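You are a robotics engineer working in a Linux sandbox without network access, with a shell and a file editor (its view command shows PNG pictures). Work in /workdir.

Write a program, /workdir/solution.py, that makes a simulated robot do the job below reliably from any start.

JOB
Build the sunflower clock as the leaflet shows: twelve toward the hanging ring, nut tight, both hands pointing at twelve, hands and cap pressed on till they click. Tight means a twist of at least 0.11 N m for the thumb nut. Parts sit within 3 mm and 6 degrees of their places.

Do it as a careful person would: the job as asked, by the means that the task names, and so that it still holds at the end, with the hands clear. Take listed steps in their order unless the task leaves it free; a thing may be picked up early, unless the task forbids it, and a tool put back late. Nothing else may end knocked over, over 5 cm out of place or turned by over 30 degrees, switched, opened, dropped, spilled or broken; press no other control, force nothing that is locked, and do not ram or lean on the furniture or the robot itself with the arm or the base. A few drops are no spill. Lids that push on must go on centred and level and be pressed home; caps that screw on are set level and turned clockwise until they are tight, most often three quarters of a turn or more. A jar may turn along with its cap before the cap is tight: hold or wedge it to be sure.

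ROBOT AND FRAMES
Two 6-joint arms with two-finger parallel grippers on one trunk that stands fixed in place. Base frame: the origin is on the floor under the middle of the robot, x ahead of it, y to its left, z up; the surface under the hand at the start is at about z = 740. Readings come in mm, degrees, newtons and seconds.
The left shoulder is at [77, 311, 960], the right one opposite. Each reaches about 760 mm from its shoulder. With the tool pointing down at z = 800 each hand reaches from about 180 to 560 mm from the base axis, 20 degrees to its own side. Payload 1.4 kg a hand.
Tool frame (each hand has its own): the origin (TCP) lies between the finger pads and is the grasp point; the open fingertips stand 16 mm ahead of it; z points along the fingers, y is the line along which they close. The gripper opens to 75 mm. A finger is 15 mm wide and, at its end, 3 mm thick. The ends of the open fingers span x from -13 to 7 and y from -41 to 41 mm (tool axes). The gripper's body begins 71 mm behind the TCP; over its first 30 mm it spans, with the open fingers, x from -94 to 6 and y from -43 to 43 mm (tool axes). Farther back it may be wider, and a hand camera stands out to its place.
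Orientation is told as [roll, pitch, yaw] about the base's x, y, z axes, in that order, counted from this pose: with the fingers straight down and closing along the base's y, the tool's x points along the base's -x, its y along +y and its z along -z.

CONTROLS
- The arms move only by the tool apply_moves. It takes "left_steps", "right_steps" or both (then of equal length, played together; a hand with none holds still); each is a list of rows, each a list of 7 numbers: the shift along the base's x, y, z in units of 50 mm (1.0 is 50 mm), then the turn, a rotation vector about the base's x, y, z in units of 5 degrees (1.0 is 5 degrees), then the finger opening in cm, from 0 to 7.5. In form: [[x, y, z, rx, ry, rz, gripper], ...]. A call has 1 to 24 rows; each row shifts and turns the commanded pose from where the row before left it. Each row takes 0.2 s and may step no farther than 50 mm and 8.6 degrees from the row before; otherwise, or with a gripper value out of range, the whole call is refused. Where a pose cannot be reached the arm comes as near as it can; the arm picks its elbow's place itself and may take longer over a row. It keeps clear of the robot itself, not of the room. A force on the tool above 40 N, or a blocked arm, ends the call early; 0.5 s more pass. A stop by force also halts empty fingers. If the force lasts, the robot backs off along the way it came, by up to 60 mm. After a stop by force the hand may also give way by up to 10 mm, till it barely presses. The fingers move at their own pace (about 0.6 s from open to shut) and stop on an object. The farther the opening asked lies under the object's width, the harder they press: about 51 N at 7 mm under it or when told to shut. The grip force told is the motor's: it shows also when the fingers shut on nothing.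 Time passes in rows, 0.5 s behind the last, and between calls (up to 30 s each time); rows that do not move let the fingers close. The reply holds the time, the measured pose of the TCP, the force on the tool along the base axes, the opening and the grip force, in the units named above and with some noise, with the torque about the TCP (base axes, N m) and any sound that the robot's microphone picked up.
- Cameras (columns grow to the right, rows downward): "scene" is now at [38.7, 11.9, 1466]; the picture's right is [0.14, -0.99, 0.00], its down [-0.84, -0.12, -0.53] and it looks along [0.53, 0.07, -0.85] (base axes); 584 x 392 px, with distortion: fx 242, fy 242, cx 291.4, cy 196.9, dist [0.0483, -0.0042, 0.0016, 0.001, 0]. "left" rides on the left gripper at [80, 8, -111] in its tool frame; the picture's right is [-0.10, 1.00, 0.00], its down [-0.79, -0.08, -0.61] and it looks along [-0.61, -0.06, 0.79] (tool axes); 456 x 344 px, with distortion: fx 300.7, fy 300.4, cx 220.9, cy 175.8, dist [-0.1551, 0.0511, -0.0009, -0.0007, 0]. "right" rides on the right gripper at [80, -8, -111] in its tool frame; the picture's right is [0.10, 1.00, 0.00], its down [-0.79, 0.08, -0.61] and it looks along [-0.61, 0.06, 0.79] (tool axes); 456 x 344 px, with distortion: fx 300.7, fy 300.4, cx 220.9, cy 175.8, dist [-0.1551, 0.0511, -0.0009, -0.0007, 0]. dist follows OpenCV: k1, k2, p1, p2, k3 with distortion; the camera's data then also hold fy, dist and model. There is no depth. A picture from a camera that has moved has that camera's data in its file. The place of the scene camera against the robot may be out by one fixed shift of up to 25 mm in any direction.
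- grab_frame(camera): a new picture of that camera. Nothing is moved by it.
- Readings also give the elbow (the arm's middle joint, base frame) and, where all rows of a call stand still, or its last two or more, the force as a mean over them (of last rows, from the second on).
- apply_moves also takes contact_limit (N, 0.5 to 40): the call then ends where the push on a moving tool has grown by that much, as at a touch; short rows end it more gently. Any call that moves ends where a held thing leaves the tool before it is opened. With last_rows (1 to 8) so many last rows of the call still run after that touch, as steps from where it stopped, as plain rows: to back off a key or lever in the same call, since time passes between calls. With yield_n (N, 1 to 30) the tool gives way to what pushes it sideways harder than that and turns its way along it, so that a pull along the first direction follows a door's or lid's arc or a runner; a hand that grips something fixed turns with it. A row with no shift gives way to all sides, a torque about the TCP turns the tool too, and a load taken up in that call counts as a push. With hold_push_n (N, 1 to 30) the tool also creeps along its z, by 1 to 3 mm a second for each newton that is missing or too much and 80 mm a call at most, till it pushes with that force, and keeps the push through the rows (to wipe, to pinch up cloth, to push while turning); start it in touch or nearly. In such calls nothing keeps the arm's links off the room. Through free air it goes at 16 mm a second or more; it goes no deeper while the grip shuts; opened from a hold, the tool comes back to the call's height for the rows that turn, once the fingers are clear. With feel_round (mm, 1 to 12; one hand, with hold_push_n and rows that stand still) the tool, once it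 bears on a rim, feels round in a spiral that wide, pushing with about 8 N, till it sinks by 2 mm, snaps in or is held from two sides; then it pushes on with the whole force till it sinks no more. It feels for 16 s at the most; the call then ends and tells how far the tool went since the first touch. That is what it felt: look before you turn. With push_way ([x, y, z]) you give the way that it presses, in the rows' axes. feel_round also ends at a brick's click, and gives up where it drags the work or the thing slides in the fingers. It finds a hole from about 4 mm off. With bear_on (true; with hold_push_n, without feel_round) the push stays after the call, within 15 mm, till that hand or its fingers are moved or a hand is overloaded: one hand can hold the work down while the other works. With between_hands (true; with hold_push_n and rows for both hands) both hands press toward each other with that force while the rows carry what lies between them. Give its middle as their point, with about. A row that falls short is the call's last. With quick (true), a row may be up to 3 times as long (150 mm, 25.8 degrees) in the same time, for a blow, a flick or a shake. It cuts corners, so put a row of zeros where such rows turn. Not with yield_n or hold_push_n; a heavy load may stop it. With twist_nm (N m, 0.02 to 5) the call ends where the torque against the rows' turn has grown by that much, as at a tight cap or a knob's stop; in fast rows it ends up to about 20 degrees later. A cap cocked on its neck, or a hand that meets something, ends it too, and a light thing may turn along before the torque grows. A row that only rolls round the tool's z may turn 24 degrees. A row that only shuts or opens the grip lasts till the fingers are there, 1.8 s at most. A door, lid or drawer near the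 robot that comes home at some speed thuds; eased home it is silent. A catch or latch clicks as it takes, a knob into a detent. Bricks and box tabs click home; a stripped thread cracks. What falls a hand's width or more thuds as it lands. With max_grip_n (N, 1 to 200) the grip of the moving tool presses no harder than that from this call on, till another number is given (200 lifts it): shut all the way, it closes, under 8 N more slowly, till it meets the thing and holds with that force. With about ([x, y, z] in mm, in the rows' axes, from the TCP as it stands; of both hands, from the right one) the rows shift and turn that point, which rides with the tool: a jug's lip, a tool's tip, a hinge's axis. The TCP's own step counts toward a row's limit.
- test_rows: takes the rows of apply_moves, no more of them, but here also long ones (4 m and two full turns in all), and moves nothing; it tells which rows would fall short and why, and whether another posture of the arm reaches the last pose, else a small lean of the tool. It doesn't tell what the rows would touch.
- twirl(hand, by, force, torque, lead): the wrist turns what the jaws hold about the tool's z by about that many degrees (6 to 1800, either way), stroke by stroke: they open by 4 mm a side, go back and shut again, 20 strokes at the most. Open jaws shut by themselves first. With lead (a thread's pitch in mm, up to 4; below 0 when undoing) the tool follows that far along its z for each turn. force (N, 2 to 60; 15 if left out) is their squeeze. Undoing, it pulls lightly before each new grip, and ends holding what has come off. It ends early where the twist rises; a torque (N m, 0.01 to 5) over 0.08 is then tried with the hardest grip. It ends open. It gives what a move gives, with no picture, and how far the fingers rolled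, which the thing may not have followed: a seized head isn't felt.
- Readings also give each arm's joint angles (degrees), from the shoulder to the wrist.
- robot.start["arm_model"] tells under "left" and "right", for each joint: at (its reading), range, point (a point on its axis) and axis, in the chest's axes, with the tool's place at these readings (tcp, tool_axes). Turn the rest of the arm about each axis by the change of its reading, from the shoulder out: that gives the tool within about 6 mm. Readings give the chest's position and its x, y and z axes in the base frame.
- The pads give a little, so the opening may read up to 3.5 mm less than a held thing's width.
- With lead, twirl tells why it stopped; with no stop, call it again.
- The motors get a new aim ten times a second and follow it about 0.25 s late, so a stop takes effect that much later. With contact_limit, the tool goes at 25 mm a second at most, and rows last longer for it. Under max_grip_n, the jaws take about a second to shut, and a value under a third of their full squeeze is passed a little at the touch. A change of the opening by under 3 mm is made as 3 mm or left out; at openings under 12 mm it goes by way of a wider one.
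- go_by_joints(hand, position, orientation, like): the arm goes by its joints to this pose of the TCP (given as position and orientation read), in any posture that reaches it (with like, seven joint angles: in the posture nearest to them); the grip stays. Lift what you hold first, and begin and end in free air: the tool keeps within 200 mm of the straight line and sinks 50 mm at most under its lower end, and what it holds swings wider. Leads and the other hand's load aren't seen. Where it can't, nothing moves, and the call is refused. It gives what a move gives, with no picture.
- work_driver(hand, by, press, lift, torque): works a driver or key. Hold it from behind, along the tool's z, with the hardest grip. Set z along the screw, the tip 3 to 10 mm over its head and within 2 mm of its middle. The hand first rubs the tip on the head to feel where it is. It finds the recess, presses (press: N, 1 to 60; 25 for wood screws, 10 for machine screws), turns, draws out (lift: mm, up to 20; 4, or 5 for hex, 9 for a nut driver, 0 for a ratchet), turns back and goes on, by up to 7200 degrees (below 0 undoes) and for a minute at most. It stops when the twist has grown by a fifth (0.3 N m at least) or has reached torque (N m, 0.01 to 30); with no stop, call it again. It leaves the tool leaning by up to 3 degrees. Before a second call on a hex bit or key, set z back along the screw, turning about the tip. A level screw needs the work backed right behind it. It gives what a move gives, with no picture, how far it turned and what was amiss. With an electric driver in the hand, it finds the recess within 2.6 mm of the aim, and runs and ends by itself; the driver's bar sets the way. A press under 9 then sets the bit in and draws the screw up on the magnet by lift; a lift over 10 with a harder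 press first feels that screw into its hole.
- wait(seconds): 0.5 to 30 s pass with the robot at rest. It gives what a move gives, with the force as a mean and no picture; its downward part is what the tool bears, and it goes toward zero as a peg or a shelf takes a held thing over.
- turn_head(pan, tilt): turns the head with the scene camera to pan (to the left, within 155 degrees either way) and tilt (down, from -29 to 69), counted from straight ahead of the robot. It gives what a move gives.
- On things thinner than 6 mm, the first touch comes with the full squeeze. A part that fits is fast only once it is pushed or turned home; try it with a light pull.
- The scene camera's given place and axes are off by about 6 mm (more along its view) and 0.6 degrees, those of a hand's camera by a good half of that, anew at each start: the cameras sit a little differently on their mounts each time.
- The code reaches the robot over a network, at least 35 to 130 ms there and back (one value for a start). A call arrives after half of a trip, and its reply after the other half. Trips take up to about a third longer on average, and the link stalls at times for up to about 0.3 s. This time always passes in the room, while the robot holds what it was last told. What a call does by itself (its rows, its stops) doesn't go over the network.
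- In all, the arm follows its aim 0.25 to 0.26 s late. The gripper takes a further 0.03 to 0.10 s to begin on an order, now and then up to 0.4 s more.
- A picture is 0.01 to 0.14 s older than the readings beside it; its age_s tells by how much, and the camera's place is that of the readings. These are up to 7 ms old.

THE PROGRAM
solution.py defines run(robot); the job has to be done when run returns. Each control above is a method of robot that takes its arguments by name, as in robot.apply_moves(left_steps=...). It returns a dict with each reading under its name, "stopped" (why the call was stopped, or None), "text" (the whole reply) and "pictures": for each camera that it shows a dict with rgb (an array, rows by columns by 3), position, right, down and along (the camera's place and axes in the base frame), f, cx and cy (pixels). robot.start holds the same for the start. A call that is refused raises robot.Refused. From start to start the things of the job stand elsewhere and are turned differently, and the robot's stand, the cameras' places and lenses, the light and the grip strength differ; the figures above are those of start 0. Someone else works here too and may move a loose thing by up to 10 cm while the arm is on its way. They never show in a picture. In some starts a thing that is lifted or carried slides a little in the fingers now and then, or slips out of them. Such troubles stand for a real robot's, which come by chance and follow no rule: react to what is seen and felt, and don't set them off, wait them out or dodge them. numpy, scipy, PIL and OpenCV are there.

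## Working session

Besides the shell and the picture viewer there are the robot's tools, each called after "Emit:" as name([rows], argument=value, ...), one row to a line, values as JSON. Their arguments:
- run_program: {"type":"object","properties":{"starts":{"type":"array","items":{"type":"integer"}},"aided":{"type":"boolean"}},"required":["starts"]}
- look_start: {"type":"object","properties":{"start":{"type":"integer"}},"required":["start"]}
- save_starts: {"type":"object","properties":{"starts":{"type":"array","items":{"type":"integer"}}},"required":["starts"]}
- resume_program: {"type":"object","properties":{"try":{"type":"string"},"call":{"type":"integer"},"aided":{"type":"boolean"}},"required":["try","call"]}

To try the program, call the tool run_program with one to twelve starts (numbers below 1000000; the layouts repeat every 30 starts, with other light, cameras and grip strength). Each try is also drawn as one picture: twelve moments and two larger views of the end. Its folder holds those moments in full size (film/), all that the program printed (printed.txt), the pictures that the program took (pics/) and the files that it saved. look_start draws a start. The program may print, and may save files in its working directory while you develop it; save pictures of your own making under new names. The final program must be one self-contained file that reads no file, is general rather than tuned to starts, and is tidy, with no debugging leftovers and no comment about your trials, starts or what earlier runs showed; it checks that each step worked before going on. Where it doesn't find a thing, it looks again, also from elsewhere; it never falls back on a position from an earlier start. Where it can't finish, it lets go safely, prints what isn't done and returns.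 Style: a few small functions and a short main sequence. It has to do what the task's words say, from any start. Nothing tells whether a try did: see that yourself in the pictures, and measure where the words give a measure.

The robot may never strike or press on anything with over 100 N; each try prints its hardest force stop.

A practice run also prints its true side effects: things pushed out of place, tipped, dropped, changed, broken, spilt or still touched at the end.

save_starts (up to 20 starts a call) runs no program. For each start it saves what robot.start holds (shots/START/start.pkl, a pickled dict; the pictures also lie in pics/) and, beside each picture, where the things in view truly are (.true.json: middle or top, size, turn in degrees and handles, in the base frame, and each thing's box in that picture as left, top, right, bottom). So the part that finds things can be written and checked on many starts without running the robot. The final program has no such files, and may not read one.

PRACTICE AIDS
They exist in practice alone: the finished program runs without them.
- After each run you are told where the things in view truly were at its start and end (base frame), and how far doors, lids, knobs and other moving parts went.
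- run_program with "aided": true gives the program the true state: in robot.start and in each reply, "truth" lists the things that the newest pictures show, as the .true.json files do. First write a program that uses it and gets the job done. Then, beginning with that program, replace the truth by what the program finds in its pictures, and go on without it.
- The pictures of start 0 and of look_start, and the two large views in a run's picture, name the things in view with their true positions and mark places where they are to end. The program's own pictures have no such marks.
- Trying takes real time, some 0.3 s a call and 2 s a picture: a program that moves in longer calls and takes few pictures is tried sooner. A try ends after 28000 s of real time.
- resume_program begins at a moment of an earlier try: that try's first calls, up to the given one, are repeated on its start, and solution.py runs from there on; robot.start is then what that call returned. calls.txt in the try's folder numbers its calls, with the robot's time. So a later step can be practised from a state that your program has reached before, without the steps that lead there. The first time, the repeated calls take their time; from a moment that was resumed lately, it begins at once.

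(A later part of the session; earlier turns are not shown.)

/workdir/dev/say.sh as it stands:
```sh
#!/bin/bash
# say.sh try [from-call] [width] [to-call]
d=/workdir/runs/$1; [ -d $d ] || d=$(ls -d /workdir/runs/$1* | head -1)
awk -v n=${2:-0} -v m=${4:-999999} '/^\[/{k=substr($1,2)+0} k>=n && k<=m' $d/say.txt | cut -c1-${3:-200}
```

```bash
cd /workdir/dev && ./say.sh 035_start17 900 190 1030
```

```text
[900 1139s]   clock [440.4   8.9 774.3 109.4] d [-1.6 -0.9  1.5 -0.1 -0.1  0. ] tilt 0.21 share 0.96 true [435.0, 19.0, 794.0] 19.0 tilt 0
[900 1139s] press_on  cap
[900 1139s] fetch  cap[220.  355.9 739.5  -0.2] [440.3   8.7 833.3 109.4]
[906 1152s]   located cap[217.  347.5 740.9  15.1] tilt 0.04 true [223.0, 348.0, 746.0] -71.0 tilt 0
[906 1152s]   -> set L tool[227.8 350.5 755.   15.2] lean 37 to[440.3   8.7 833.3  64.4]
[906 1152s] lift  cap[217.  347.5 740.9  15.1] L [ 227.8  350.5  755.  -164.8]
[908 1155s]   sight cap[217.7 346.4 741.4  15.1] 1.0
[909 1156s]      edge [  4.58   0.23 -16.59] 0.0 z -28.4 sh 1.0 lag [-0.2  3.1  1.4 -7.7 -0.9  0.7] F [ 4.9  1.8 15.6]
[910 1157s]      edge [4.66 0.07 0.  ] 0.0 z -26.43 sh 1.0 lag [-0.   2.8  0.4 -3.7 -1.4  0.6] F [ 0.9 -0.2 12.2]
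[911 1158s]      edge [5.59 0.21 0.  ] 0.0 z -26.43 sh 1.0 lag [-0.1  2.7  0.  -3.1 -1.5  0.6] F [-2.   0.  12.5]
[912 1158s]      edge [5.59 0.14 0.  ] 0.0 z -26.32 sh 1.0 lag [-0.   2.7  0.  -3.1 -1.5  0.5] F [-1.7 -0.5 11.7]
[913 1160s]      edge [5.6  0.14 0.  ] 0.0 z -26.22 sh 1.0 lag [ 0.   2.7  0.1 -3.2 -1.5  0.5] F [-2.4 -1.1 11. ]
[914 1160s]      edge [ 0.   0.  -6.8] 0.0 z -25.23 sh 1.0 lag [ 0.2  4.7  0.9 -5.9 -1.1  0.3] F [-0.4 -0.4 20.4]
[915 1162s]   picked at [-5.4  1.5  6.4] w 13.8 F [ 0.6  2.3 19.2]
[916 1162s]   hold [-4.8  0.6 14.5] d [ 0.8  2.2 -0.7  0.9  0.   1.1] share 0.94 at [218.  348.5 745.1  16.2] tilt 0.92 true [223.0, 349.0, 746.0] -70.0 tilt 0
[917 1163s] approach  L [  0.   0.  59. -45.]
[920 1168s]   hold [-4.8  0.6 14.6] d [-0.1  0.  -0.   0.   0.   0. ] share 0.89 at [440.2   7.3 864.5  64.2] tilt 1.68 true [441.0, 9.0, 867.0] -23.0 tilt 2
[920 1168s]   clock [438.    5.4 773.3 109.1] d [-2.5  3.4 -1.   0.  -0.1 -0.3] tilt 0.29 share 0.88 true [435.0, 19.0, 794.0] 19.0 tilt 0
[920 1168s]   errors [ 0.1  0.2 -0.   0.   0.6  0.7 -0.6  0.3 -1.5] clock [438.1   5.3 773.4 109.1] tilt 0.22
[920 1168s]   located clock back[438.1   5.3 773.4 109.1] tilt 0.22 true [435.0, 19.0, 794.0] 19.0 tilt 0
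[922 1170s]   dial 0.5 clock [438.1   5.3 773.4 109.1]
[922 1170s] insert  L [  0.   0.  59. -45.] ((7 0.40))
[923 1171s]      edge [-1.78 -1.3  -7.09] -0.0 z 71.62 sh 0.95 lag [-0.1  1.2 -0.2 -0.8 -1.4  0.9] F [-7.9  2.3  1.6]
[925 1172s]      edge [ 0.55 -0.48 -3.51] -0.0 z 68.13 sh 0.96 lag [-0.1  1.   0.1 -1.3 -1.3  0.9] F [-8.8  3.1  1.1]
[927 1174s]      edge [ 0.36 -0.29  0.  ] -0.0 z 68.13 sh 0.97 lag [-0.1  1.  -0.1 -1.4 -1.3  0.8] F [-8.6  3.2  1.8]
[929 1175s]      edge [ 0.29 -0.23 -2.  ] -0.0 z 68.13 sh 0.97 lag [-0.1  1.2 -0.1 -1.6 -1.3  0.9] F [-7.3  2.6  2.3]
[931 1176s]      edge [ 0.12 -0.28 -2.  ] -0.0 z 68.04 sh 0.97 lag [-0.1  1.4 -0.2 -1.6 -1.3  0.8] F [-6.   2.   2.1]
[933 1177s]      edge [ 0.   -0.25 -2.  ] -0.0 z 67.95 sh 0.97 lag [-0.1  1.7 -0.2 -1.6 -1.2  0.8] F [-8.6  2.5  2.5]
[935 1178s]      edge [-0.11 -0.07 -2.  ] -0.0 z 67.96 sh 0.95 lag [-0.1  1.9 -0.1 -1.6 -1.1  0.8] F [-6.2  2.8  3.4]
[937 1179s]      edge [-0.19 -0.03 -2.  ] -0.0 z 67.81 sh 0.96 lag [-0.2  1.9 -0.1 -1.6 -0.6  0.8] F [-7.8  3.   3.8]
[939 1181s]      edge [-0.19 -0.03 -2.  ] -0.0 z 67.74 sh 0.97 lag [-0.2  2.1 -0.3 -1.5 -0.4  0.8] F [-6.7  3.3  3.2]
[941 1182s]      edge [-0.17 -0.07 -2.  ] -0.0 z 67.7 sh 0.94 lag [-0.2  2.1 -0.2 -1.6 -0.1  0.8] F [-8.1  3.4  4.8]
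[943 1183s]      edge [-0.19 -0.02 -2.  ] -0.0 z 67.69 sh 0.95 lag [-0.3  2.  -0.1 -1.8  0.2  0.8] F [-9.1  3.8  4.2]
[945 1184s]      edge [-0.18 -0.21 -2.  ] -0.0 z 67.69 sh 0.97 lag [-0.1  2.2 -0.2 -1.6 -0.7  0.8] F [-4.   2.2  4.1]
[947 1185s]      edge [-0.15 -0.39  0.  ] -0.0 z 67.64 sh 0.95 lag [-0.2  2.1 -0.2 -1.4 -0.6  0.8] F [-6.3  3.6  4.9]
[949 1186s]      edge [-0.19 -0.35 -2.  ] -0.0 z 67.61 sh 0.96 lag [-0.2  2.1 -0.2 -1.6 -0.3  0.8] F [-6.7  2.8  4.5]
[951 1188s]      edge [-0.16 -0.41  0.  ] -0.0 z 67.65 sh 0.96 lag [-0.1  2.  -0.2 -1.4 -0.5  0.8] F [-6.7  3.2  3.7]
[953 1189s]      edge [-0.19 -0.49  0.  ] -0.0 z 67.77 sh 0.97 lag [-0.1  2.  -0.1  0.2 -0.9  0.8] F [-4.8  2.2  3.6]
[955 1190s]      edge [-0.21 -0.52  0.  ] -0.0 z 65.09 sh 0.96 lag [-0.1  1.6 -0.2  0.6 -1.2  0.8] F [-5.3  0.9  1.4]
[957 1191s]      edge [ 0.54 -0.75  0.  ] -0.0 z 65.09 sh 0.95 lag [-0.1  1.5 -0.2 -0.8 -1.4  0.8] F [-7.5  0.9  1.5]
[959 1192s]      edge [ 0.62 -0.86 -2.  ] -0.0 z 64.81 sh 0.92 lag [-0.1  1.7 -0.2 -1.  -1.2  0.8] F [-6.3  2.4  3.2]
[961 1193s]      edge [ 0.48 -0.7  -2.  ] -0.0 z 64.85 sh 0.95 lag [-0.1  1.6  0.3 -1.7 -1.2  0.8] F [-9.5  2.9  3.4]
[963 1194s]      edge [ 0.39 -0.66 -2.  ] -0.0 z 64.79 sh 0.96 lag [-0.1  1.8 -0.2 -1.6 -1.2  0.7] F [-9.5  2.4  3. ]
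[965 1196s]      edge [ 0.38 -0.63 -2.  ] -0.0 z 64.71 sh 0.96 lag [-0.1  2.  -0.  -1.8 -1.3  0.8] F [-5.8  2.3  3.6]
[967 1197s]      edge [ 0.35 -0.69 -2.  ] -0.0 z 64.74 sh 0.95 lag [-0.2  1.8 -0.1 -1.9 -0.5  0.8] F [-7.8  3.7  3.8]
[969 1198s]      edge [ 0.38 -0.68 -2.  ] -0.0 z 64.77 sh 0.96 lag [-0.1  2.  -0.2 -1.7 -0.7  0.7] F [-5.8  3.2  3.3]
[971 1199s]      edge [ 0.36 -0.65 -2.  ] -0.0 z 64.61 sh 0.96 lag [-0.3  1.8  0.1 -2.1 -0.   0.7] F [-9.1  3.9  4.4]
[973 1200s]      edge [ 0.12 -0.48 -2.  ] -0.0 z 64.83 sh 0.96 lag [-0.1  2.  -0.2 -1.7 -0.7  0.7] F [-7.   3.   3.9]
[975 1201s]      edge [ 0.3  -0.73 -2.  ] -0.0 z 64.78 sh 0.95 lag [-0.1  2.1 -0.2 -1.8 -0.7  0.7] F [-7.3  3.5  4.1]
[977 1202s]      edge [ 0.28 -0.77 -2.  ] -0.0 z 64.7 sh 0.96 lag [-0.2  2.1 -0.1 -1.9 -0.3  0.7] F [-7.1  3.9  4.9]
[979 1204s]      edge [ 0.35 -0.8  -2.  ] -0.0 z 64.74 sh 0.96 lag [-0.1  2.2 -0.3 -1.7 -0.7  0.7] F [-6.1  2.8  4.4]
[981 1205s]      edge [ 0.28 -0.78 -2.  ] -0.0 z 64.71 sh 0.99 lag [-0.2  2.  -0.2 -2.  -0.1  0.8] F [-9.5  4.9  4.5]
[983 1206s]      edge [ 0.15 -0.71 -2.  ] -0.0 z 65.07 sh 0.95 lag [-0.2  1.8  0.  -2.  -0.1  0.8] F [-9.2  3.7  3.9]
[985 1207s]      edge [ 0.2 -0.8 -2. ] -0.0 z 65.2 sh 0.97 lag [-0.1  2.  -0.2 -1.7 -1.   0.7] F [-6.8  2.6  4.2]
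[987 1208s]      edge [ 0.21 -0.81 -2.  ] -0.0 z 65.24 sh 0.98 lag [-0.2  2.  -0.1 -1.9 -0.5  0.8] F [-6.7  3.3  3.9]
[989 1209s]      edge [ 0.18 -0.71 -2.  ] -0.0 z 65.19 sh 0.97 lag [-0.1  2.1 -0.2 -1.7 -0.7  0.7] F [-6.2  3.2  4.2]
[991 1210s]      edge [ 0.02 -0.72 -2.  ] -0.0 z 65.06 sh 0.98 lag [-0.2  1.9 -0.1 -2.  -0.3  0.8] F [-9.3  3.6  5.2]
[993 1212s]      edge [-0.12 -0.74 -2.  ] -0.0 z 65.25 sh 0.95 lag [-0.2  1.9 -0.  -1.7 -0.6  0.8] F [-7.8  2.3  4.3]
[995 1213s]      edge [-0.17 -0.8  -2.  ] -0.0 z 65.24 sh 0.97 lag [-0.1  2.  -0.  -1.7 -0.8  0.8] F [-7.2  3.4  3.1]
[997 1214s]      edge [-0.   -0.86 -2.  ] -0.0 z 65.22 sh 1.0 lag [-0.1  2.1 -0.1 -1.7 -0.9  0.7] F [-5.4  2.9  4.1]
[999 1215s]      edge [ 0.06 -0.89 -2.  ] -0.0 z 64.43 sh 0.97 lag [-0.2  1.8 -0.1 -1.7 -0.4  0.8] F [-6.9  2.3  3.4]
[1001 1216s]      edge [-0.04 -0.85 -2.  ] -0.0 z 64.47 sh 0.98 lag [-0.1  1.7 -0.1 -1.8 -0.6  0.8] F [-8.   3.3  4.4]
[1003 1217s]      edge [ 0.03 -0.94 -2.  ] -0.0 z 64.69 sh 0.97 lag [-0.2  1.5 -0.1 -2.  -0.4  0.8] F [-9.   2.3  4.3]
[1005 1218s]      edge [-0.07 -1.   -2.  ] -0.0 z 64.92 sh 0.96 lag [-0.1  1.7 -0.2 -1.5 -1.4  0.8] F [-6.9  2.6  3.2]
[1007 1220s]      edge [ 0.06 -1.03 -2.  ] -0.0 z 65.01 sh 0.96 lag [-0.1  1.9 -0.2 -1.4 -1.6  0.7] F [-3.   2.7  3.3]
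[1009 1221s]      edge [-0.03 -1.04 -2.  ] -0.0 z 65.01 sh 0.97 lag [-0.2  1.7 -0.1 -1.7 -1.3  0.8] F [-8.2  3.4  4.1]
[1011 1222s]      edge [-0.11 -0.97 -2.  ] -0.0 z 65.2 sh 1.0 lag [-0.1  1.8 -0.1  0.3 -1.9  0.7] F [-1.4  1.   2.6]
[1013 1223s]      edge [-0.12 -1.12 -2.  ] -0.0 z 65.19 sh 0.99 lag [-0.2  1.5 -0.1  0.4 -1.   0.8] F [-5.1  0.9  3. ]
[1015 1224s]      edge [ 0.08 -1.15 -2.  ] -0.0 z 65.35 sh 1.0 lag [-0.1  1.7 -0.1  0.5 -1.9  0.6] F [-5.1  2.8  2.7]
[1017 1225s]      edge [-0.01 -1.12 -2.  ] -0.0 z 65.54 sh 0.98 lag [-0.1  1.8 -0.1  0.7 -2.1  0.6] F [-1.8  1.   2.4]
[1019 1226s]      edge [-0.12 -1.12 -2.  ] -0.0 z 65.58 sh 0.98 lag [-0.1  1.6 -0.2  0.6 -1.4  0.6] F [-5.   1.1  2.5]
[1021 1228s]      edge [-0.15 -1.2  -2.  ] -0.0 z 65.82 sh 0.99 lag [-0.2  1.4 -0.1  0.7 -1.7  0.7] F [-7.4  1.   3. ]
[1023 1229s]      edge [ 0.07 -1.35 -2.  ] -0.0 z 66.3 sh 0.99 lag [-0.2  1.2 -0.1  0.7 -1.9  0.5] F [-2.8  0.8  0.6]
[1025 1230s]      edge [-0.16 -1.42 -2.  ] -0.0 z 67.7 sh 0.97 lag [-0.1  1.4 -0.1  1.5 -2.9  0.5] F [-3.   1.5  1.5]
[1027 1231s]      edge [-0.53 -1.27 -2.  ] -0.0 z 71.98 sh 0.97 lag [-0.1  1.2 -0.1 -0.1 -1.7  0.5] F [-7.4 -1.5  2.7]
[1029 1232s]      edge [ 2.26 -1.45 -3.86] -0.0 z 73.15 sh 0.97 lag [-0.1  1.3 -0.  -1.4 -1.3  0.5] F [-6.3  0.3  3.1]
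```

```bash
cd /workdir/dev && ./say.sh 035_start21 866 190 950; echo ...; ./say.sh 035_start21 1128 190 1300
```

```text
[866 1078s]   clock [455.7  19.4 774.  106.3] d [ 1.4  0.6  1.8 -0.1 -0.2  0.2] tilt 0.33 share 0.87 true [452.0, 32.0, 794.0] 16.0 tilt 0
[866 1078s] press_on  minute hand
[866 1078s] fetch  minute hand[ 559.2 -263.   749.7    3.9] [456.   19.2 823.9 106.3]
[870 1085s]   located minute hand[ 553.4 -257.5  748.9   -0.5] tilt 0.24 true [581.0, -255.0, 753.0] -90.0 tilt 0
[870 1085s]   -> set R tool[ 549.3 -257.5  766.    -0.5] lean 22 to[456.   19.2 823.9 106.3]
[870 1085s] lift  minute hand[ 553.4 -257.5  748.9   -0.5] R [ 549.3 -257.5  766.   179.5]
[872 1087s]   sight minute hand[ 554.4 -254.   748.1   -0.4] 0.92
[873 1088s]      edge [  3.21   6.49 -17.8 ] 0.0 z -22.69 sh 0.92 lag [ 0.1  1.   0.1 -1.6  0.7 -0.6] F [-3.6 -0.3  1.4]
[874 1089s]      edge [4.12 2.22 0.  ] 0.0 z -22.07 sh 0.92 lag [ 0.1  1.  -0.  -1.4  0.7 -0.6] F [-4.1 -0.4  1.1]
[875 1090s]      edge [-0.    0.   -5.31] 0.0 z -21.08 sh 0.92 lag [-0.   1.8 -0.1 -0.6  0.7 -0.5] F [-1.4  0.4  2.9]
[876 1091s]   picked at [ 5.5 -0.2  3.8] w 16.8 F [-3.1 -0.8  4. ]
[877 1091s]   hold [ 9.9 -0.3 15.3] d [-2.  -0.4 -0.9  0.8  0.8 -1.7] share 0.8 at [ 552.2 -254.3  749.4   -2.1] tilt 1.49 true [581.0, -254.0, 753.0] -92.0 tilt 0
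[878 1093s] approach  R [ 0.  0. 50. -0.]
[882 1101s]   hold [ 9.9 -0.3 15.6] d [ 0.1 -0.  -0.3 -0.1  0.4  0.3] share 0.95 at [458.5  18.6 867.5 106.6] tilt 2.37 true [450.0, 45.0, 870.0] 16.0 tilt 3
[882 1101s]   clock [455.1  20.2 773.5 106.4] d [ 1.   0.4 -0.4  0.  -0.   0.2] tilt 0.38 share 0.92 true [452.0, 32.0, 794.0] 16.0 tilt 0
[882 1101s]   errors [-0.3  0.3  0.1 -1.5  0.   2.1 -0.   0.2 -0.2] clock [455.2  20.2 773.4 106.4] tilt 0.29
[882 1101s]   located clock back[455.2  20.2 773.4 106.4] tilt 0.29 true [452.0, 32.0, 794.0] 16.0 tilt 0
[884 1102s]   dial 0.0 clock [455.2  20.2 773.4 106.4]
[884 1102s] insert  R [ 0.  0. 50. -0.] ((16 0.40))
[885 1103s]      edge [-1.47  0.57 -9.05] -0.0 z 68.28 sh 0.92 lag [ 0.1  0.9  1.  -1.1  0.7 -0.5] F [-2.4 -2.5  0.8]
[887 1105s]      edge [ 0.47 -2.08 -2.  ] -0.0 z 67.98 sh 0.9 lag [-0.2  1.1  0.9  0.2 -0.5 -0.5] F [-4.9 -2.7  0.8]
[889 1106s]      edge [ 0.15 -1.25 -2.  ] -0.0 z 66.97 sh 0.93 lag [-0.2  1.2  0.7  0.2 -0.9 -0.5] F [-5.3 -2.3  1.1]
[891 1107s]      edge [ 0.4  -1.28  0.  ] 0.0 z 66.87 sh 0.88 lag [-0.2  1.3  0.8  0.4 -1.  -0.5] F [0.8 1.4 4.6]
[893 1108s]      edge [ 0.4  -1.36  0.  ] 0.0 z 66.87 sh 0.89 lag [-0.2  1.3  1.   0.4 -1.  -0.5] F [-2.6  0.1  3.1]
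[895 1109s]      edge [ 0.44 -1.28  0.  ] 0.0 z 66.87 sh 0.89 lag [-0.2  1.3  0.9  0.5 -1.  -0.5] F [-2.  -0.3  2.8]
[897 1110s]      edge [ 0.39 -1.38  0.  ] 0.0 z 66.87 sh 0.92 lag [-0.3  1.3  1.   0.6 -0.9 -0.4] F [-3.2 -1.8  2.9]
[899 1112s]      edge [ 0.04 -0.73  0.  ] -0.0 z 67.28 sh 0.93 lag [-0.2  1.4  0.8  0.8 -0.8 -0.4] F [2.2 0.4 4. ]
[901 1113s]      edge [ 0.04 -0.66  0.  ] -0.0 z 67.28 sh 0.91 lag [-0.2  1.4  0.9  0.7 -0.7 -0.4] F [3.2 2.3 4. ]
[903 1114s]      edge [ 0.39 -1.27 -2.  ] 0.0 z 67.18 sh 0.88 lag [-0.1  1.7  0.8  0.6 -0.9 -0.4] F [7.3 4.4 7.7]
[905 1115s]      edge [ 0.16 -0.81 -2.  ] -0.0 z 67.08 sh 0.92 lag [-0.2  1.8  1.   0.5 -0.8 -0.4] F [-0.1  0.3  4.5]
[906 1115s]   lower -> False
[909 1118s]      edge [3.34 2.32 0.  ] -0.0 z 68.24 sh 0.92 lag [-0.1 -1.2 -0.1 -0.6 -0.6 -0.3] F [9.1 5.6 0.5]
[911 1119s]      edge [1.6  1.16 0.  ] 0.0 z 68.19 sh 0.94 lag [-0.1 -1.2  0.7 -1.1 -0.6 -0.4] F [5.8 4.7 0.2]
[913 1120s]      edge [-0.27 -0.65  0.  ] 0.0 z 68.19 sh 0.9 lag [-0.1 -1.2  0.6  0.3 -0.6 -0.4] F [8.  6.3 2.3]
[915 1121s]      edge [-0.11 -0.6   0.  ] 0.0 z 68.09 sh 0.95 lag [-0.2 -1.1  0.7  0.5 -0.7 -0.4] F [10.6  6.7  2.6]
[917 1122s]      edge [-0.18  0.   -2.  ] 0.0 z 67.11 sh 0.95 lag [-0.2  1.   0.2 -0.6 -0.5 -0.4] F [7.3 5.9 6.9]
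[919 1123s]      edge [ 0.13 -0.55  0.  ] 0.0 z 67.02 sh 0.95 lag [-0.2  1.3  0.3  0.6 -0.7 -0.3] F [8.3 5.7 6.9]
[921 1124s]      edge [ 0.19 -0.82  0.  ] 0.0 z 66.92 sh 0.93 lag [-0.2  1.4  0.6  0.8 -0.8 -0.3] F [8.9 5.6 7.2]
[923 1126s]      edge [ 0.16 -0.73 -2.  ] 0.0 z 66.72 sh 0.94 lag [-0.2  1.5  1.  -1.2 -0.8 -0.3] F [-0.1  0.7  6. ]
[925 1127s]      edge [ 0.23 -0.79 -2.  ] 0.0 z 66.72 sh 0.92 lag [-0.2  1.7  0.9 -1.2 -0.8 -0.3] F [1.6 0.1 5.1]
[927 1128s]      edge [ 0.07 -0.58 -2.  ] 0.0 z 66.63 sh 0.91 lag [-0.2  2.   0.9 -1.2 -0.7 -0.3] F [1.9 1.6 6.4]
[928 1128s]   lower -> False
[931 1131s]      edge [ 1.24  1.6  -2.99] -0.0 z 66.99 sh 0.9 lag [-0.1  1.7  0.7 -1.1  0.6  0.4] F [-4.5 -2.1  2.2]
[933 1132s]      edge [-0.72  1.03  0.  ] -0.0 z 66.99 sh 0.85 lag [-0.1  1.9  0.6 -0.9  1.   0.4] F [5.8 3.6 7.9]
[935 1133s]      edge [0.23 1.82 0.  ] -0.0 z 66.98 sh 0.93 lag [-0.1  1.7  1.  -1.5  1.3  0.4] F [-1.5 -1.5  4.1]
[937 1134s]      edge [0.53 1.11 0.  ] -0.0 z 66.87 sh 0.96 lag [-0.1  1.7  0.9 -1.6  1.1  0.4] F [-0.9 -1.9  3. ]
[939 1135s]      edge [0.3  0.98 0.  ] -0.0 z 66.87 sh 0.92 lag [-0.1  1.7  0.9 -1.8  1.2  0.4] F [-1.5 -2.   3.8]
[941 1136s]      edge [0.36 0.82 0.  ] -0.0 z 66.78 sh 0.94 lag [-0.1  1.7  0.9 -1.6  1.   0.4] F [ 0.3 -0.2  4.1]
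[943 1138s]      edge [-0.99 -1.27  0.  ] -0.0 z 66.58 sh 0.88 lag [-0.1  1.6  1.2  0.3 -0.3  0.4] F [-6.3 -2.9  2.3]
[945 1139s]      edge [-1.08 -1.41 -2.  ] -0.0 z 66.58 sh 0.85 lag [-0.2  2.   0.8  0.8 -0.5  0.4] F [4.3 4.1 7.2]
[946 1139s]   lower -> False
[949 1141s]      edge [-2.25  1.76 -2.  ] 0.0 z 68.39 sh 0.86 lag [-0.1  0.7  1.   0.5  1.  -0.4] F [-2.3 -0.6  0.8]
...
[1128 1258s] press_on  minute hand
[1128 1258s] fetch  minute hand[ 555.6 -252.4  748.8   -0.1] [460.5  18.3 821.3 107. ]
[1131 1262s]   located minute hand[ 557.8 -253.1  748.    -1.2] tilt 0.48 true [584.0, -254.0, 753.0] -91.0 tilt 0
[1131 1262s]   -> move R tool[ 557.1 -253.   764.8   -1.1] lean 10 to[ 505.  -214.6  749.    90. ]
[1131 1262s] lift  minute hand[ 557.8 -253.1  748.    -1.2] R [ 557.1 -253.   764.8  178.9]
[1133 1264s]   sight minute hand[ 558.8 -255.5  748.3   -1.6] 1.0
[1134 1266s]      edge [  1.89  -1.98 -15.69] 0.0 z -22.42 sh 1.0 lag [-0.1  1.5 -0.3 -0.1 -0.8 -0.5] F [-2.5 -0.7  2.4]
[1135 1266s]      edge [ 0.52 -1.14  0.  ] 0.0 z -23.73 sh 1.0 lag [ 0.   1.3  0.1 -0.6 -0.8 -0.5] F [-9.3 -1.2  2.6]
[1136 1267s]      edge [ 0.   -0.   -4.32] 0.0 z -23.93 sh 1.0 lag [-0.1  1.7  0.1 -1.1 -0.7 -0.5] F [-12.4  -0.2   3.9]
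[1137 1269s]   picked at [-0.5  1.5  0.3] w 16.8 F [-1.2 -0.6  4.2]
[1138 1269s]   hold [ 1.9  0.1 16.8] d [-0.2  1.7 -0.1  0.2  0.3 -0.9] share 0.72 at [ 558.4 -254.1  748.3   -2.5] tilt 0.96 true [585.0, -254.0, 753.0] -92.0 tilt 0
[1139 1270s] set_down R [ 505.  -214.6  749.    90. ]
[1149 1290s]   located minute hand[ 506.  -215.6  749.6   89.9] tilt 0.06 true [506.0, -190.0, 753.0] 0.0 tilt 0
[1149 1290s]   -> set R tool[ 506.  -222.   765.5  -90.1] lean 16 to[460.5  18.3 821.3 107. ]
[1149 1290s] lift  minute hand[ 506.  -215.6  749.6   89.9] R [ 506.  -222.   765.5   89.9]
[1151 1293s]   sight minute hand[ 505.9 -213.4  749.    90.5] 0.97
[1152 1294s]      edge [ -3.34   4.17 -18.55] 0.0 z -15.06 sh 0.97 lag [-0.1  1.6 -0.5 -0.5  1.2 -0.3] F [-2.5 -0.7  2.6]
[1153 1295s]      edge [-2.46  0.55 -3.83] 0.0 z -21.55 sh 0.97 lag [ 0.1  1.1  0.1  0.6  0.7 -0.3] F [-4.   0.5  1.9]
[1154 1296s]      edge [1.47 0.   0.  ] 0.0 z -21.63 sh 0.97 lag [-0.   1.2 -0.1 -0.5  0.7 -0.3] F [0.5 0.  1.6]
[1155 1297s]      edge [-0.    0.   -5.26] 0.0 z -22.1 sh 0.97 lag [-0.   1.8  0.  -0.7  0.7 -0.3] F [-0.2 -0.4  3.1]
[1156 1298s]   picked at [-0.4 -4.2  1.9] w 16.5 F [ 0.6 -0.6  2.8]
[1157 1298s]   hold [ 2.1  0.1 17.3] d [-0.  -4.3  0.  -2.5  0.1  7.9] share 0.74 at [ 511.3 -214.4  749.8   98.4] tilt 2.42 true [507.0, -189.0, 754.0] 8.0 tilt 0
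[1158 1300s] approach  R [ 0.  0. 50.  0.]
[1161 1304s]   hold [ 2.6  0.1 17.3] d [ 0.5 -0.1  0.2 -0.1 -0.2  0.2] share 0.94 at [459.3  23.  856.5 107.8] tilt 1.11 true [449.0, 47.0, 860.0] 18.0 tilt 3
[1161 1304s]   clock [457.3  20.3 773.3 105.9] d [ 2.3  1.1  1.9 -1.   0.2 -1.1] tilt 0.79 share 0.9 true [452.0, 32.0, 794.0] 16.0 tilt 0
[1161 1304s]   errors [-0.2  0.2  0.  -1.5 -0.1  2.  -0.1  0.2 -0.3] clock [457.5  20.6 773.2 105.9] tilt 0.58
[1161 1304s]   located clock back[457.5  20.6 773.2 105.9] tilt 0.58 true [452.0, 32.0, 794.0] 16.0 tilt 0
[1163 1305s]   dial 0.0 clock [457.5  20.6 773.2 105.9]
[1163 1305s] insert  R [ 0.  0. 50.  0.] ((16 0.40))
[1164 1306s]      edge [-0.72  0.03 -5.59] -0.0 z 74.97 sh 0.88 lag [-0.2  1.5 -0.5 -1.1  0.7 -0.5] F [-8.6 -3.4  0.3]
[1166 1308s]      edge [-3.66 -1.14 -5.47] -0.0 z 67.77 sh 0.94 lag [-0.2  1.3 -0.4  0.6  0.9 -0.6] F [-7.8 -3.1 -0.2]
[1168 1309s]      edge [1.33 1.57 0.  ] -0.0 z 67.8 sh 0.92 lag [-0.1  1.3 -0.5 -1.1  1.  -0.5] F [-6.8 -1.9  1.2]
[1170 1310s]      edge [1.45 1.08 0.  ] 0.0 z 68.35 sh 0.91 lag [-0.2  1.3 -0.5 -1.   1.1 -0.5] F [-3.1 -1.3  0.9]
[1172 1311s]      edge [-0.07  0.38 -2.  ] -0.0 z 68.38 sh 0.93 lag [-0.1  1.5 -0.5 -1.1  1.  -0.5] F [-4.3 -1.8  0.9]
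[1174 1312s]      edge [-0.37 -0.22  0.  ] -0.0 z 68.27 sh 0.93 lag [-0.2  1.5 -0.6  1.3  1.  -0.5] F [-0.7 -0.4  1.5]
[1176 1314s]      edge [-0.33 -0.31  0.  ] -0.0 z 68.01 sh 0.92 lag [-0.2  1.6 -0.5  0.8 -0.3 -0.5] F [-3.7 -2.4  1.3]
[1178 1315s]      edge [1.67 0.73 0.  ] -0.0 z 67.92 sh 0.95 lag [-0.2  1.5 -0.5 -1.  -0.4 -0.5] F [-6.4 -3.5  0.9]
[1180 1316s]      edge [1.64 0.74 0.  ] -0.0 z 67.94 sh 0.92 lag [-0.2  1.5 -0.6 -1.1 -0.4 -0.5] F [-4.8 -2.5  0.3]
[1182 1317s]      edge [ 0.56  0.22 -2.  ] -0.0 z 68.09 sh 0.93 lag [-0.2  1.7 -0.5 -0.9 -0.4 -0.5] F [-4.1 -1.9  1.2]
[1184 1318s]      edge [-1.14 -0.66 -2.  ] -0.0 z 64.83 sh 0.92 lag [-0.1  1.6 -0.5  1.1 -0.4 -0.5] F [-5.2 -2.5  1. ]
[1186 1319s]      edge [-0.06 -0.15 -2.  ] 0.0 z 63.72 sh 0.93 lag [-0.1  1.6 -0.4 -0.7 -0.5 -0.5] F [-6.2 -2.4  0.7]
[1188 1320s]      edge [ 0.01  0.   -2.  ] -0.0 z 60.91 sh 0.93 lag [-0.1  1.5 -0.4 -0.6 -0.5 -0.5] F [-6.2 -2.2  1. ]
[1189 1320s]   lower -> True
[1190 1322s]    push 4 False z 52.23 lag [-0.1  1.8  1.1  1.2 -1.5 -0.1] F [-2.9 -0.5  5.6]
[1191 1323s]    push 8 False z 50.52 lag [-0.1  3.9  2.6  1.1 -2.6 -0.4] F [ 0.6  0.  10.2]
[1192 1324s]    push 12 False z 49.1 lag [ 0.3  5.3  2.9  2.  -5.  -0.5] F [ 3.8 -0.3 14.4]
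[1193 1325s]    >> apply_moves heard: snap
[1193 1325s]    push 16 True z 46.8 lag [ 0.7  6.6  3.   2.8 -6.9 -0.8] F [ 2.9 -2.  18.3]
[1194 1327s]    push 0 True z 51.27 lag [ 0.2  0.1  0.4  0.1 -0.8  0. ] F [-6.7 -2.9 -1.5]
[1194 1327s] mount  R [ 0.  0. 50.  0.]
[1197 1330s]   clock [456.2  22.2 774.4 106.3] d [ 2.   0.6  1.3 -0.2  0.   0.3] tilt 0.26 share 0.84 true [452.0, 32.0, 794.0] 16.0 tilt 0
[1197 1330s] press_on  cap
[1197 1330s] fetch  cap[445.9 564.3 739.2   0.3] [456.3  21.9 833.4 106.3]
[1203 1341s]   located cap[442.8 553.8 739.2  30.5] tilt 0.04 true [444.0, 550.0, 746.0] -27.0 tilt 180
[1203 1341s]   -> set L tool[442.2 553.4 756.   30.5] lean 10 to[456.3  21.9 833.4 -28.7]
[1203 1341s] lift  cap[442.8 553.8 739.2  30.5] L [ 442.2  553.4  756.  -149.5]
[1205 1344s]   sight cap[444.7 551.  739.4  30.4] 1.0
[1206 1345s]      edge [  2.76  -5.34 -18.96] 0.0 z -31.54 sh 1.0 lag [ 0.   1.5 -0.3 -0.1 -0.8  0.4] F [-0.3  0.8  1.8]
[1207 1346s]      edge [1.32 0.15 0.  ] 0.0 z -32.84 sh 1.0 lag [ 0.   1.4 -0.  -0.5 -1.   0.4] F [-3.4 -1.5  1.5]
[1208 1347s]      edge [1.13 0.36 0.  ] 0.0 z -32.43 sh 1.0 lag [-0.   1.4  0.  -0.8 -0.5  0.4] F [-2.6 -2.5  2.3]
[1209 1348s]      edge [-0.09  1.58  0.  ] 0.0 z -34.05 sh 1.0 lag [-0.   1.2 -0.  -0.7  0.5  0.4] F [-3.3 -2.3  2.3]
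[1210 1349s]      edge [ 0.    0.   -2.82] 0.0 z -34.35 sh 1.0 lag [ 0.   1.5  0.  -0.9  0.5  0.4] F [-4.2 -3.5  2.7]
[1211 1350s]   picked at [ 0.6  0.4 -0.9] w 13.8 F [-2.  -1.1  3.7]
[1212 1350s]   hold [ 1.  -0.1 16.5] d [ 1.6  0.3  0.3  0.5 -0.1 -2.8] share 1.0 at [445.9 552.6 738.4  27.6] tilt 0.58 true [444.0, 551.0, 746.0] -28.0 tilt 180
[1213 1352s] approach  L [   0.    0.   59. -135.]
[1216 1358s]   hold [ 1.  -0.1 16.5] d [-0.   0.   0.1 -0.  -0.1  0. ] share 0.97 at [454.5  19.4 859.6 -29.3] tilt 1.39 true [452.0, 21.0, 865.0] -85.0 tilt 179
[1216 1358s]   clock [456.   19.8 773.3 106.1] d [-2.2  0.8 -1.1  0.   0.4 -0.1] tilt 0.18 share 0.89 true [452.0, 32.0, 794.0] 16.0 tilt 0
[1216 1358s]   errors [ 0.2  0.2  0.2  1.7 -0.5  0.3  0.1 -0.3 -1.4] clock [456.1  20.  773.2 106.1] tilt 0.13
[1216 1358s]   located clock back[456.1  20.  773.2 106.1] tilt 0.13 true [452.0, 32.0, 794.0] 16.0 tilt 0
[1218 1359s]   dial 0.0 clock [456.1  20.  773.2 106.1]
[1218 1359s] insert  L [   0.    0.   59. -135.] ((7 0.40))
[1219 1360s]      edge [-1.22 -1.83 -6.98] -0.0 z 72.14 sh 0.96 lag [ 0.1  1.6  0.3 -0.7 -0.8  0.5] F [-1.7  1.2  2. ]
[1221 1361s]      edge [-1.08 -0.02 -3.76] -0.0 z 68.68 sh 0.98 lag [-0.   1.7  0.1 -0.3 -0.6  0.4] F [-2.5  0.9  1.4]
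[1223 1362s]      edge [-0.67  1.27 -2.  ] -0.0 z 67.2 sh 0.98 lag [-0.   1.8  0.3  0.4  0.5  0.5] F [-0.8  0.3  3.3]
[1225 1364s]      edge [0.1  1.23 0.  ] -0.0 z 66.51 sh 0.98 lag [0.  1.7 0.3 0.5 0.8 0.5] F [-1.   1.2  3.1]
[1227 1365s]      edge [0.39 1.27 0.  ] -0.0 z 66.32 sh 0.98 lag [0.  1.7 0.2 0.6 1.2 0.5] F [-7.   4.6  0.4]
[1229 1366s]      edge [0.38 1.21 0.  ] -0.0 z 66.42 sh 0.97 lag [0.1 1.7 0.3 0.6 1.2 0.5] F [-5.3  2.3  1.3]
[1231 1367s]      edge [0.48 0.95 0.  ] -0.0 z 66.42 sh 0.98 lag [0.  1.7 0.2 0.6 1.2 0.5] F [-5.2  3.7  1.7]
[1233 1368s]      edge [0.57 0.81 0.  ] -0.0 z 66.33 sh 0.98 lag [0.  1.7 0.2 0.6 1.2 0.5] F [-7.7  5.3  1.7]
[1235 1369s]      edge [0.59 0.63 0.  ] -0.0 z 66.34 sh 0.97 lag [-0.   1.6  0.2  0.5  1.1  0.5] F [-6.   4.5  0.9]
[1237 1370s]      edge [ 0.94  0.73 -2.  ] -0.0 z 66.13 sh 0.98 lag [ 0.1  1.8  0.4 -0.8  1.2  0.4] F [-8.6  6.3  1.9]
[1239 1372s]      edge [ 0.87  0.76 -2.  ] -0.0 z 66.13 sh 0.99 lag [ 0.1  1.9  0.6 -1.2  1.2  0.4] F [-8.4  4.9  1.4]
[1241 1373s]      edge [ 0.47  0.59 -2.  ] -0.0 z 66.13 sh 0.97 lag [ 0.   2.2  0.2 -1.1  1.1  0.4] F [-7.3  5.5  3.1]
[1243 1374s]      edge [ 0.42  0.66 -2.  ] -0.0 z 66.02 sh 0.98 lag [-0.1  2.4  0.2 -1.1  1.1  0.4] F [-5.7  4.2  3.2]
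[1244 1374s]   lower -> False
[1247 1376s]      edge [-1.86 -1.5   0.  ] 0.0 z 70.16 sh 0.96 lag [-0.1 -2.2  0.1  0.5 -0.6 -0.4] F [ 5.7 -3.4 -1.2]
[1249 1378s]      edge [-0.75 -0.53  0.  ] 0.0 z 70.47 sh 0.97 lag [-0.  -2.2  0.3  0.5 -0.6 -0.4] F [ 6.3 -4.3 -0.6]
[1251 1379s]      edge [-0.11  0.44 -2.  ] 0.0 z 68.72 sh 0.97 lag [ 0.   1.   0.   0.3  0.4 -0.4] F [-6.3  4.6 -0.4]
[1253 1380s]      edge [ 1.34 -0.12 -2.  ] 0.0 z 68.52 sh 0.94 lag [ 0.1  1.2  0.3 -1.   0.6 -0.3] F [-5.1  3.   0.1]
[1255 1381s]      edge [ 1.12 -0.47  0.  ] 0.0 z 66.97 sh 0.98 lag [ 0.1  0.9  0.4 -0.7  0.6 -0.4] F [0.2 0.7 1.4]
[1257 1382s]      edge [-0.68  0.66  0.  ] 0.0 z 66.97 sh 0.98 lag [-0.   0.9  0.2  0.5  0.6 -0.4] F [-3.4  1.8  1.3]
[1259 1383s]      edge [-0.81  0.45  0.  ] 0.0 z 66.98 sh 0.97 lag [-0.   0.9  0.2  0.7  0.6 -0.4] F [-1.8  0.8  1.9]
[1261 1385s]      edge [-0.91  0.01  0.  ] 0.0 z 66.82 sh 0.98 lag [ 0.1  0.9  0.2  0.6 -0.6 -0.4] F [-3.9  2.4 -0.1]
[1263 1386s]      edge [ 0.01 -0.32 -2.  ] 0.0 z 66.73 sh 0.97 lag [-0.1  1.2  0.2 -0.8 -0.6 -0.4] F [-3.2  1.7  2.2]
[1265 1387s]      edge [ 0.46 -0.8  -2.  ] 0.0 z 66.43 sh 0.98 lag [ 0.   1.4  0.2 -1.  -0.7 -0.4] F [-6.8  4.2  1.8]
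[1267 1388s]      edge [ 0.38 -0.48 -2.  ] 0.0 z 66.33 sh 0.97 lag [ 0.   1.6  0.3 -1.3 -0.8 -0.4] F [-7.8  5.3  0.9]
[1269 1389s]      edge [ 0.39 -0.24 -2.  ] 0.0 z 66.32 sh 0.99 lag [-0.   1.8  0.2 -1.3 -0.8 -0.4] F [-3.1  3.3  3.3]
[1271 1390s]      edge [ 0.39 -0.01 -2.  ] 0.0 z 66.02 sh 0.97 lag [-0.   2.   0.2 -1.2  0.4 -0.3] F [-5.   1.6  3.1]
[1273 1392s]      edge [ 0.36  0.11 -2.  ] 0.0 z 65.81 sh 0.97 lag [ 0.1  2.3  0.1 -1.1  0.4 -0.4] F [-7.8  5.   1.9]
[1274 1392s]   lower -> False
[1277 1394s]      edge [-0.31 -2.46  0.  ] 0.0 z 68.47 sh 0.95 lag [-0.1 -1.4 -0.4 -0.1 -0.9  0.5] F [ 7.3 -6.6  1.3]
[1279 1395s]      edge [-0.79 -1.12  0.  ] -0.0 z 68.49 sh 0.99 lag [-0.  -1.4  0.2  0.  -0.5  0.6] F [ 7.5 -5.1  0. ]
[1281 1396s]      edge [0.76 1.58 0.  ] -0.0 z 68.5 sh 0.95 lag [-0.  -1.4  0.3  0.3  0.9  0.6] F [ 5.6 -4.   0.2]
[1283 1397s]      edge [0.94 1.67 0.  ] -0.0 z 68.16 sh 0.95 lag [ 0.1 -1.5  0.3  0.3  0.4  0.4] F [ 3.1 -1.9 -1.1]
[1285 1399s]      edge [-0.82 -0.9   0.  ] -0.0 z 68.49 sh 0.97 lag [-0.  -1.4  0.1  0.3 -0.6  0.4] F [ 3.  -1.3 -0.5]
[1287 1400s]      edge [-0.47 -1.37  0.  ] -0.0 z 68.5 sh 0.98 lag [-0.  -1.4  0.2 -0.7 -0.6  0.4] F [-3.   1.8 -3.1]
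[1289 1401s]      edge [ 0.26 -0.03 -2.  ] -0.0 z 67.26 sh 0.97 lag [ 0.1  1.1  0.  -0.4 -0.5  0.4] F [-1.1  1.   1.9]
[1291 1402s]      edge [-1.28  1.26 -2.  ] -0.0 z 66.97 sh 0.97 lag [-0.1  1.3  0.2  0.6  0.5  0.4] F [0.2 0.5 1.3]
[1293 1403s]      edge [-1.07  1.06 -2.  ] -0.0 z 66.58 sh 0.98 lag [0.1 1.5 0.2 0.8 0.5 0.4] F [-1.   1.   1.3]
[1295 1404s]      edge [-0.83  1.13 -2.  ] -0.0 z 66.28 sh 0.97 lag [0.1 1.7 0.2 0.9 0.6 0.4] F [-3.9  2.7  3.6]
[1297 1406s]      edge [-0.63  1.24 -2.  ] -0.0 z 65.98 sh 0.95 lag [0.  1.9 0.3 0.9 0.8 0.4] F [-6.9  4.6  2.3]
[1299 1407s]      edge [-0.46  1.34 -2.  ] -0.0 z 65.89 sh 0.97 lag [0.1 2.2 0.3 0.8 1.  0.4] F [-6.4  4.4  2.5]
[1300 1407s]   lower -> False
```

```bash
cd /workdir && ls runs/035_start21/pics | sed -n '1,3p'; ls runs/035_start21/pics | grep -n "120[0-9]\|121[0-9]" | head -20; ls runs/035_start17/pics | grep "90[0-9]\|91[0-9]\|92[0-9]"; cat dev/fits.py | head -50; cat dev/st.py
```

```text
000_left.json
000_left.png
000_right.json
241:1208_right.json
242:1208_right.png
245:1210_right.json
246:1210_right.png
247:1216_right.json
248:1216_right.png
1900_left.json
1900_left.png
1902_left.json
1902_left.png
1904_left.json
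1904_left.png
1906_left.json
1906_left.png
1908_left.json
1908_left.png
1910_left.json
1910_left.png
1912_left.json
1912_left.png
1914_left.json
1914_left.png
1916_left.json
1916_left.png
1918_left.json
1918_left.png
1920_left.json
1920_left.png
1922_left.json
1922_left.png
1924_left.json
1924_left.png
1926_left.json
1926_left.png
1928_left.json
1928_left.png
905_right.json
905_right.png
909_right.json
909_right.png
911_right.json
911_right.png
917_right.json
917_right.png
922_right.json
922_right.png
924_right.json
924_right.png
927_right.json
927_right.png
929_right.json
929_right.png
"""fits.py try [n ...|a-b] [shape=NAME] [s=2] [cols=3] [crop=0] : overlay of the last fit(s) in each picture"""
import sys,glob;sys.path.insert(0,'/workdir/dev')
from util import *
import lib
from lib import *
def run_dir(t): return (glob.glob(f'/workdir/runs/{t}') or glob.glob(f'/workdir/runs/{t}*'))[0]
def load(t): return pickle.load(open(run_dir(t)+'/log.pkl','rb'))
_g={}
def pic_file(t,number):
    d=run_dir(t);L=_g.setdefault(t,None) or load(t);_g[t]=L
    ns=[l[0] for l in L['log'] if l[1]=='grab_frame']
    fs=sorted(glob.glob(f'{d}/pics/*.png'),key=lambda f:int(f.split('/')[-1].split('_')[0]))[-len(ns):]
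    return fs[ns.index(number)]
def view_of(t,number,pose,things):
    d=run_dir(t);L=_g.setdefault(t,None) or load(t);_g[t]=L
    f=pic_file(t,number);cam=f[:-4].split('_')[-1];p=loadpic(f)
    if cam=='scene' or not L['marks']: g=white_balance(p)
    else: g=[a for a in pickle.loads(L['marks'][-1][2])['arms'] if a['side']==cam][0]['gains']
    return View(p,g,pose,[(eval(s),P) for s,P in things])
if __name__=='__main__':
    t=sys.argv[1];opt=dict(s='2',cols='3',crop='0',shape='',all='');ns=[]
    for a in sys.argv[2:]:
        if '=' in a: k,v=a.split('=');opt[k]=v
        elif '-' in a: ns+=range(int(a.split('-')[0]),int(a.split('-')[1])+1)
        else: ns.append(int(a))
    F=[f for f in load(t)['fits'] if (not ns or f['n'] in ns) and opt['shape'] in f['shape']]
    if not opt['all']:
        best={}
        for f in F:
            k=f['n'],f['shape']
            if k not in best or f['share']>best[k]['share'] or 'chosen' in f: best[k]=f
        F=list(best.values())
    ims=[]
    for f in F:
        v=view_of(t,*f['views'][0]);im=draw(v,eval(f['shape']),f['pose'],float(opt['s']),crop=int(opt['crop']))
        if v.rgb.shape[0]==344: im=im[::-1,::-1].copy()
        cv2.putText(im,f"{f['n']} {f['shape']} {f['share']:.2f}",(4,16),0,.55,(255,0,255),2);ims.append(im)
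    sheet(ims,int(opt['cols']));print(len(ims))
import sys;sys.path.insert(0,'/workdir/dev')
from fits import *
def bench_at(t,n=None,name=None):
    M=load(t)['marks']
    m=[m for m in M if (n is None or m[0]==n) and (name is None or m[1]==name)][-1]
    return restore(m[2],None)
```

```bash
cd /workdir/dev && python3 fits.py 035_start21 1203-1216 shape=CAP s=6 cols=4 crop=50 && cp /tmp/a.png /tmp/b.png && python3 fits.py 035_start17 906-925 shape=CAP s=1.3 cols=3
```

```text
5
5
```

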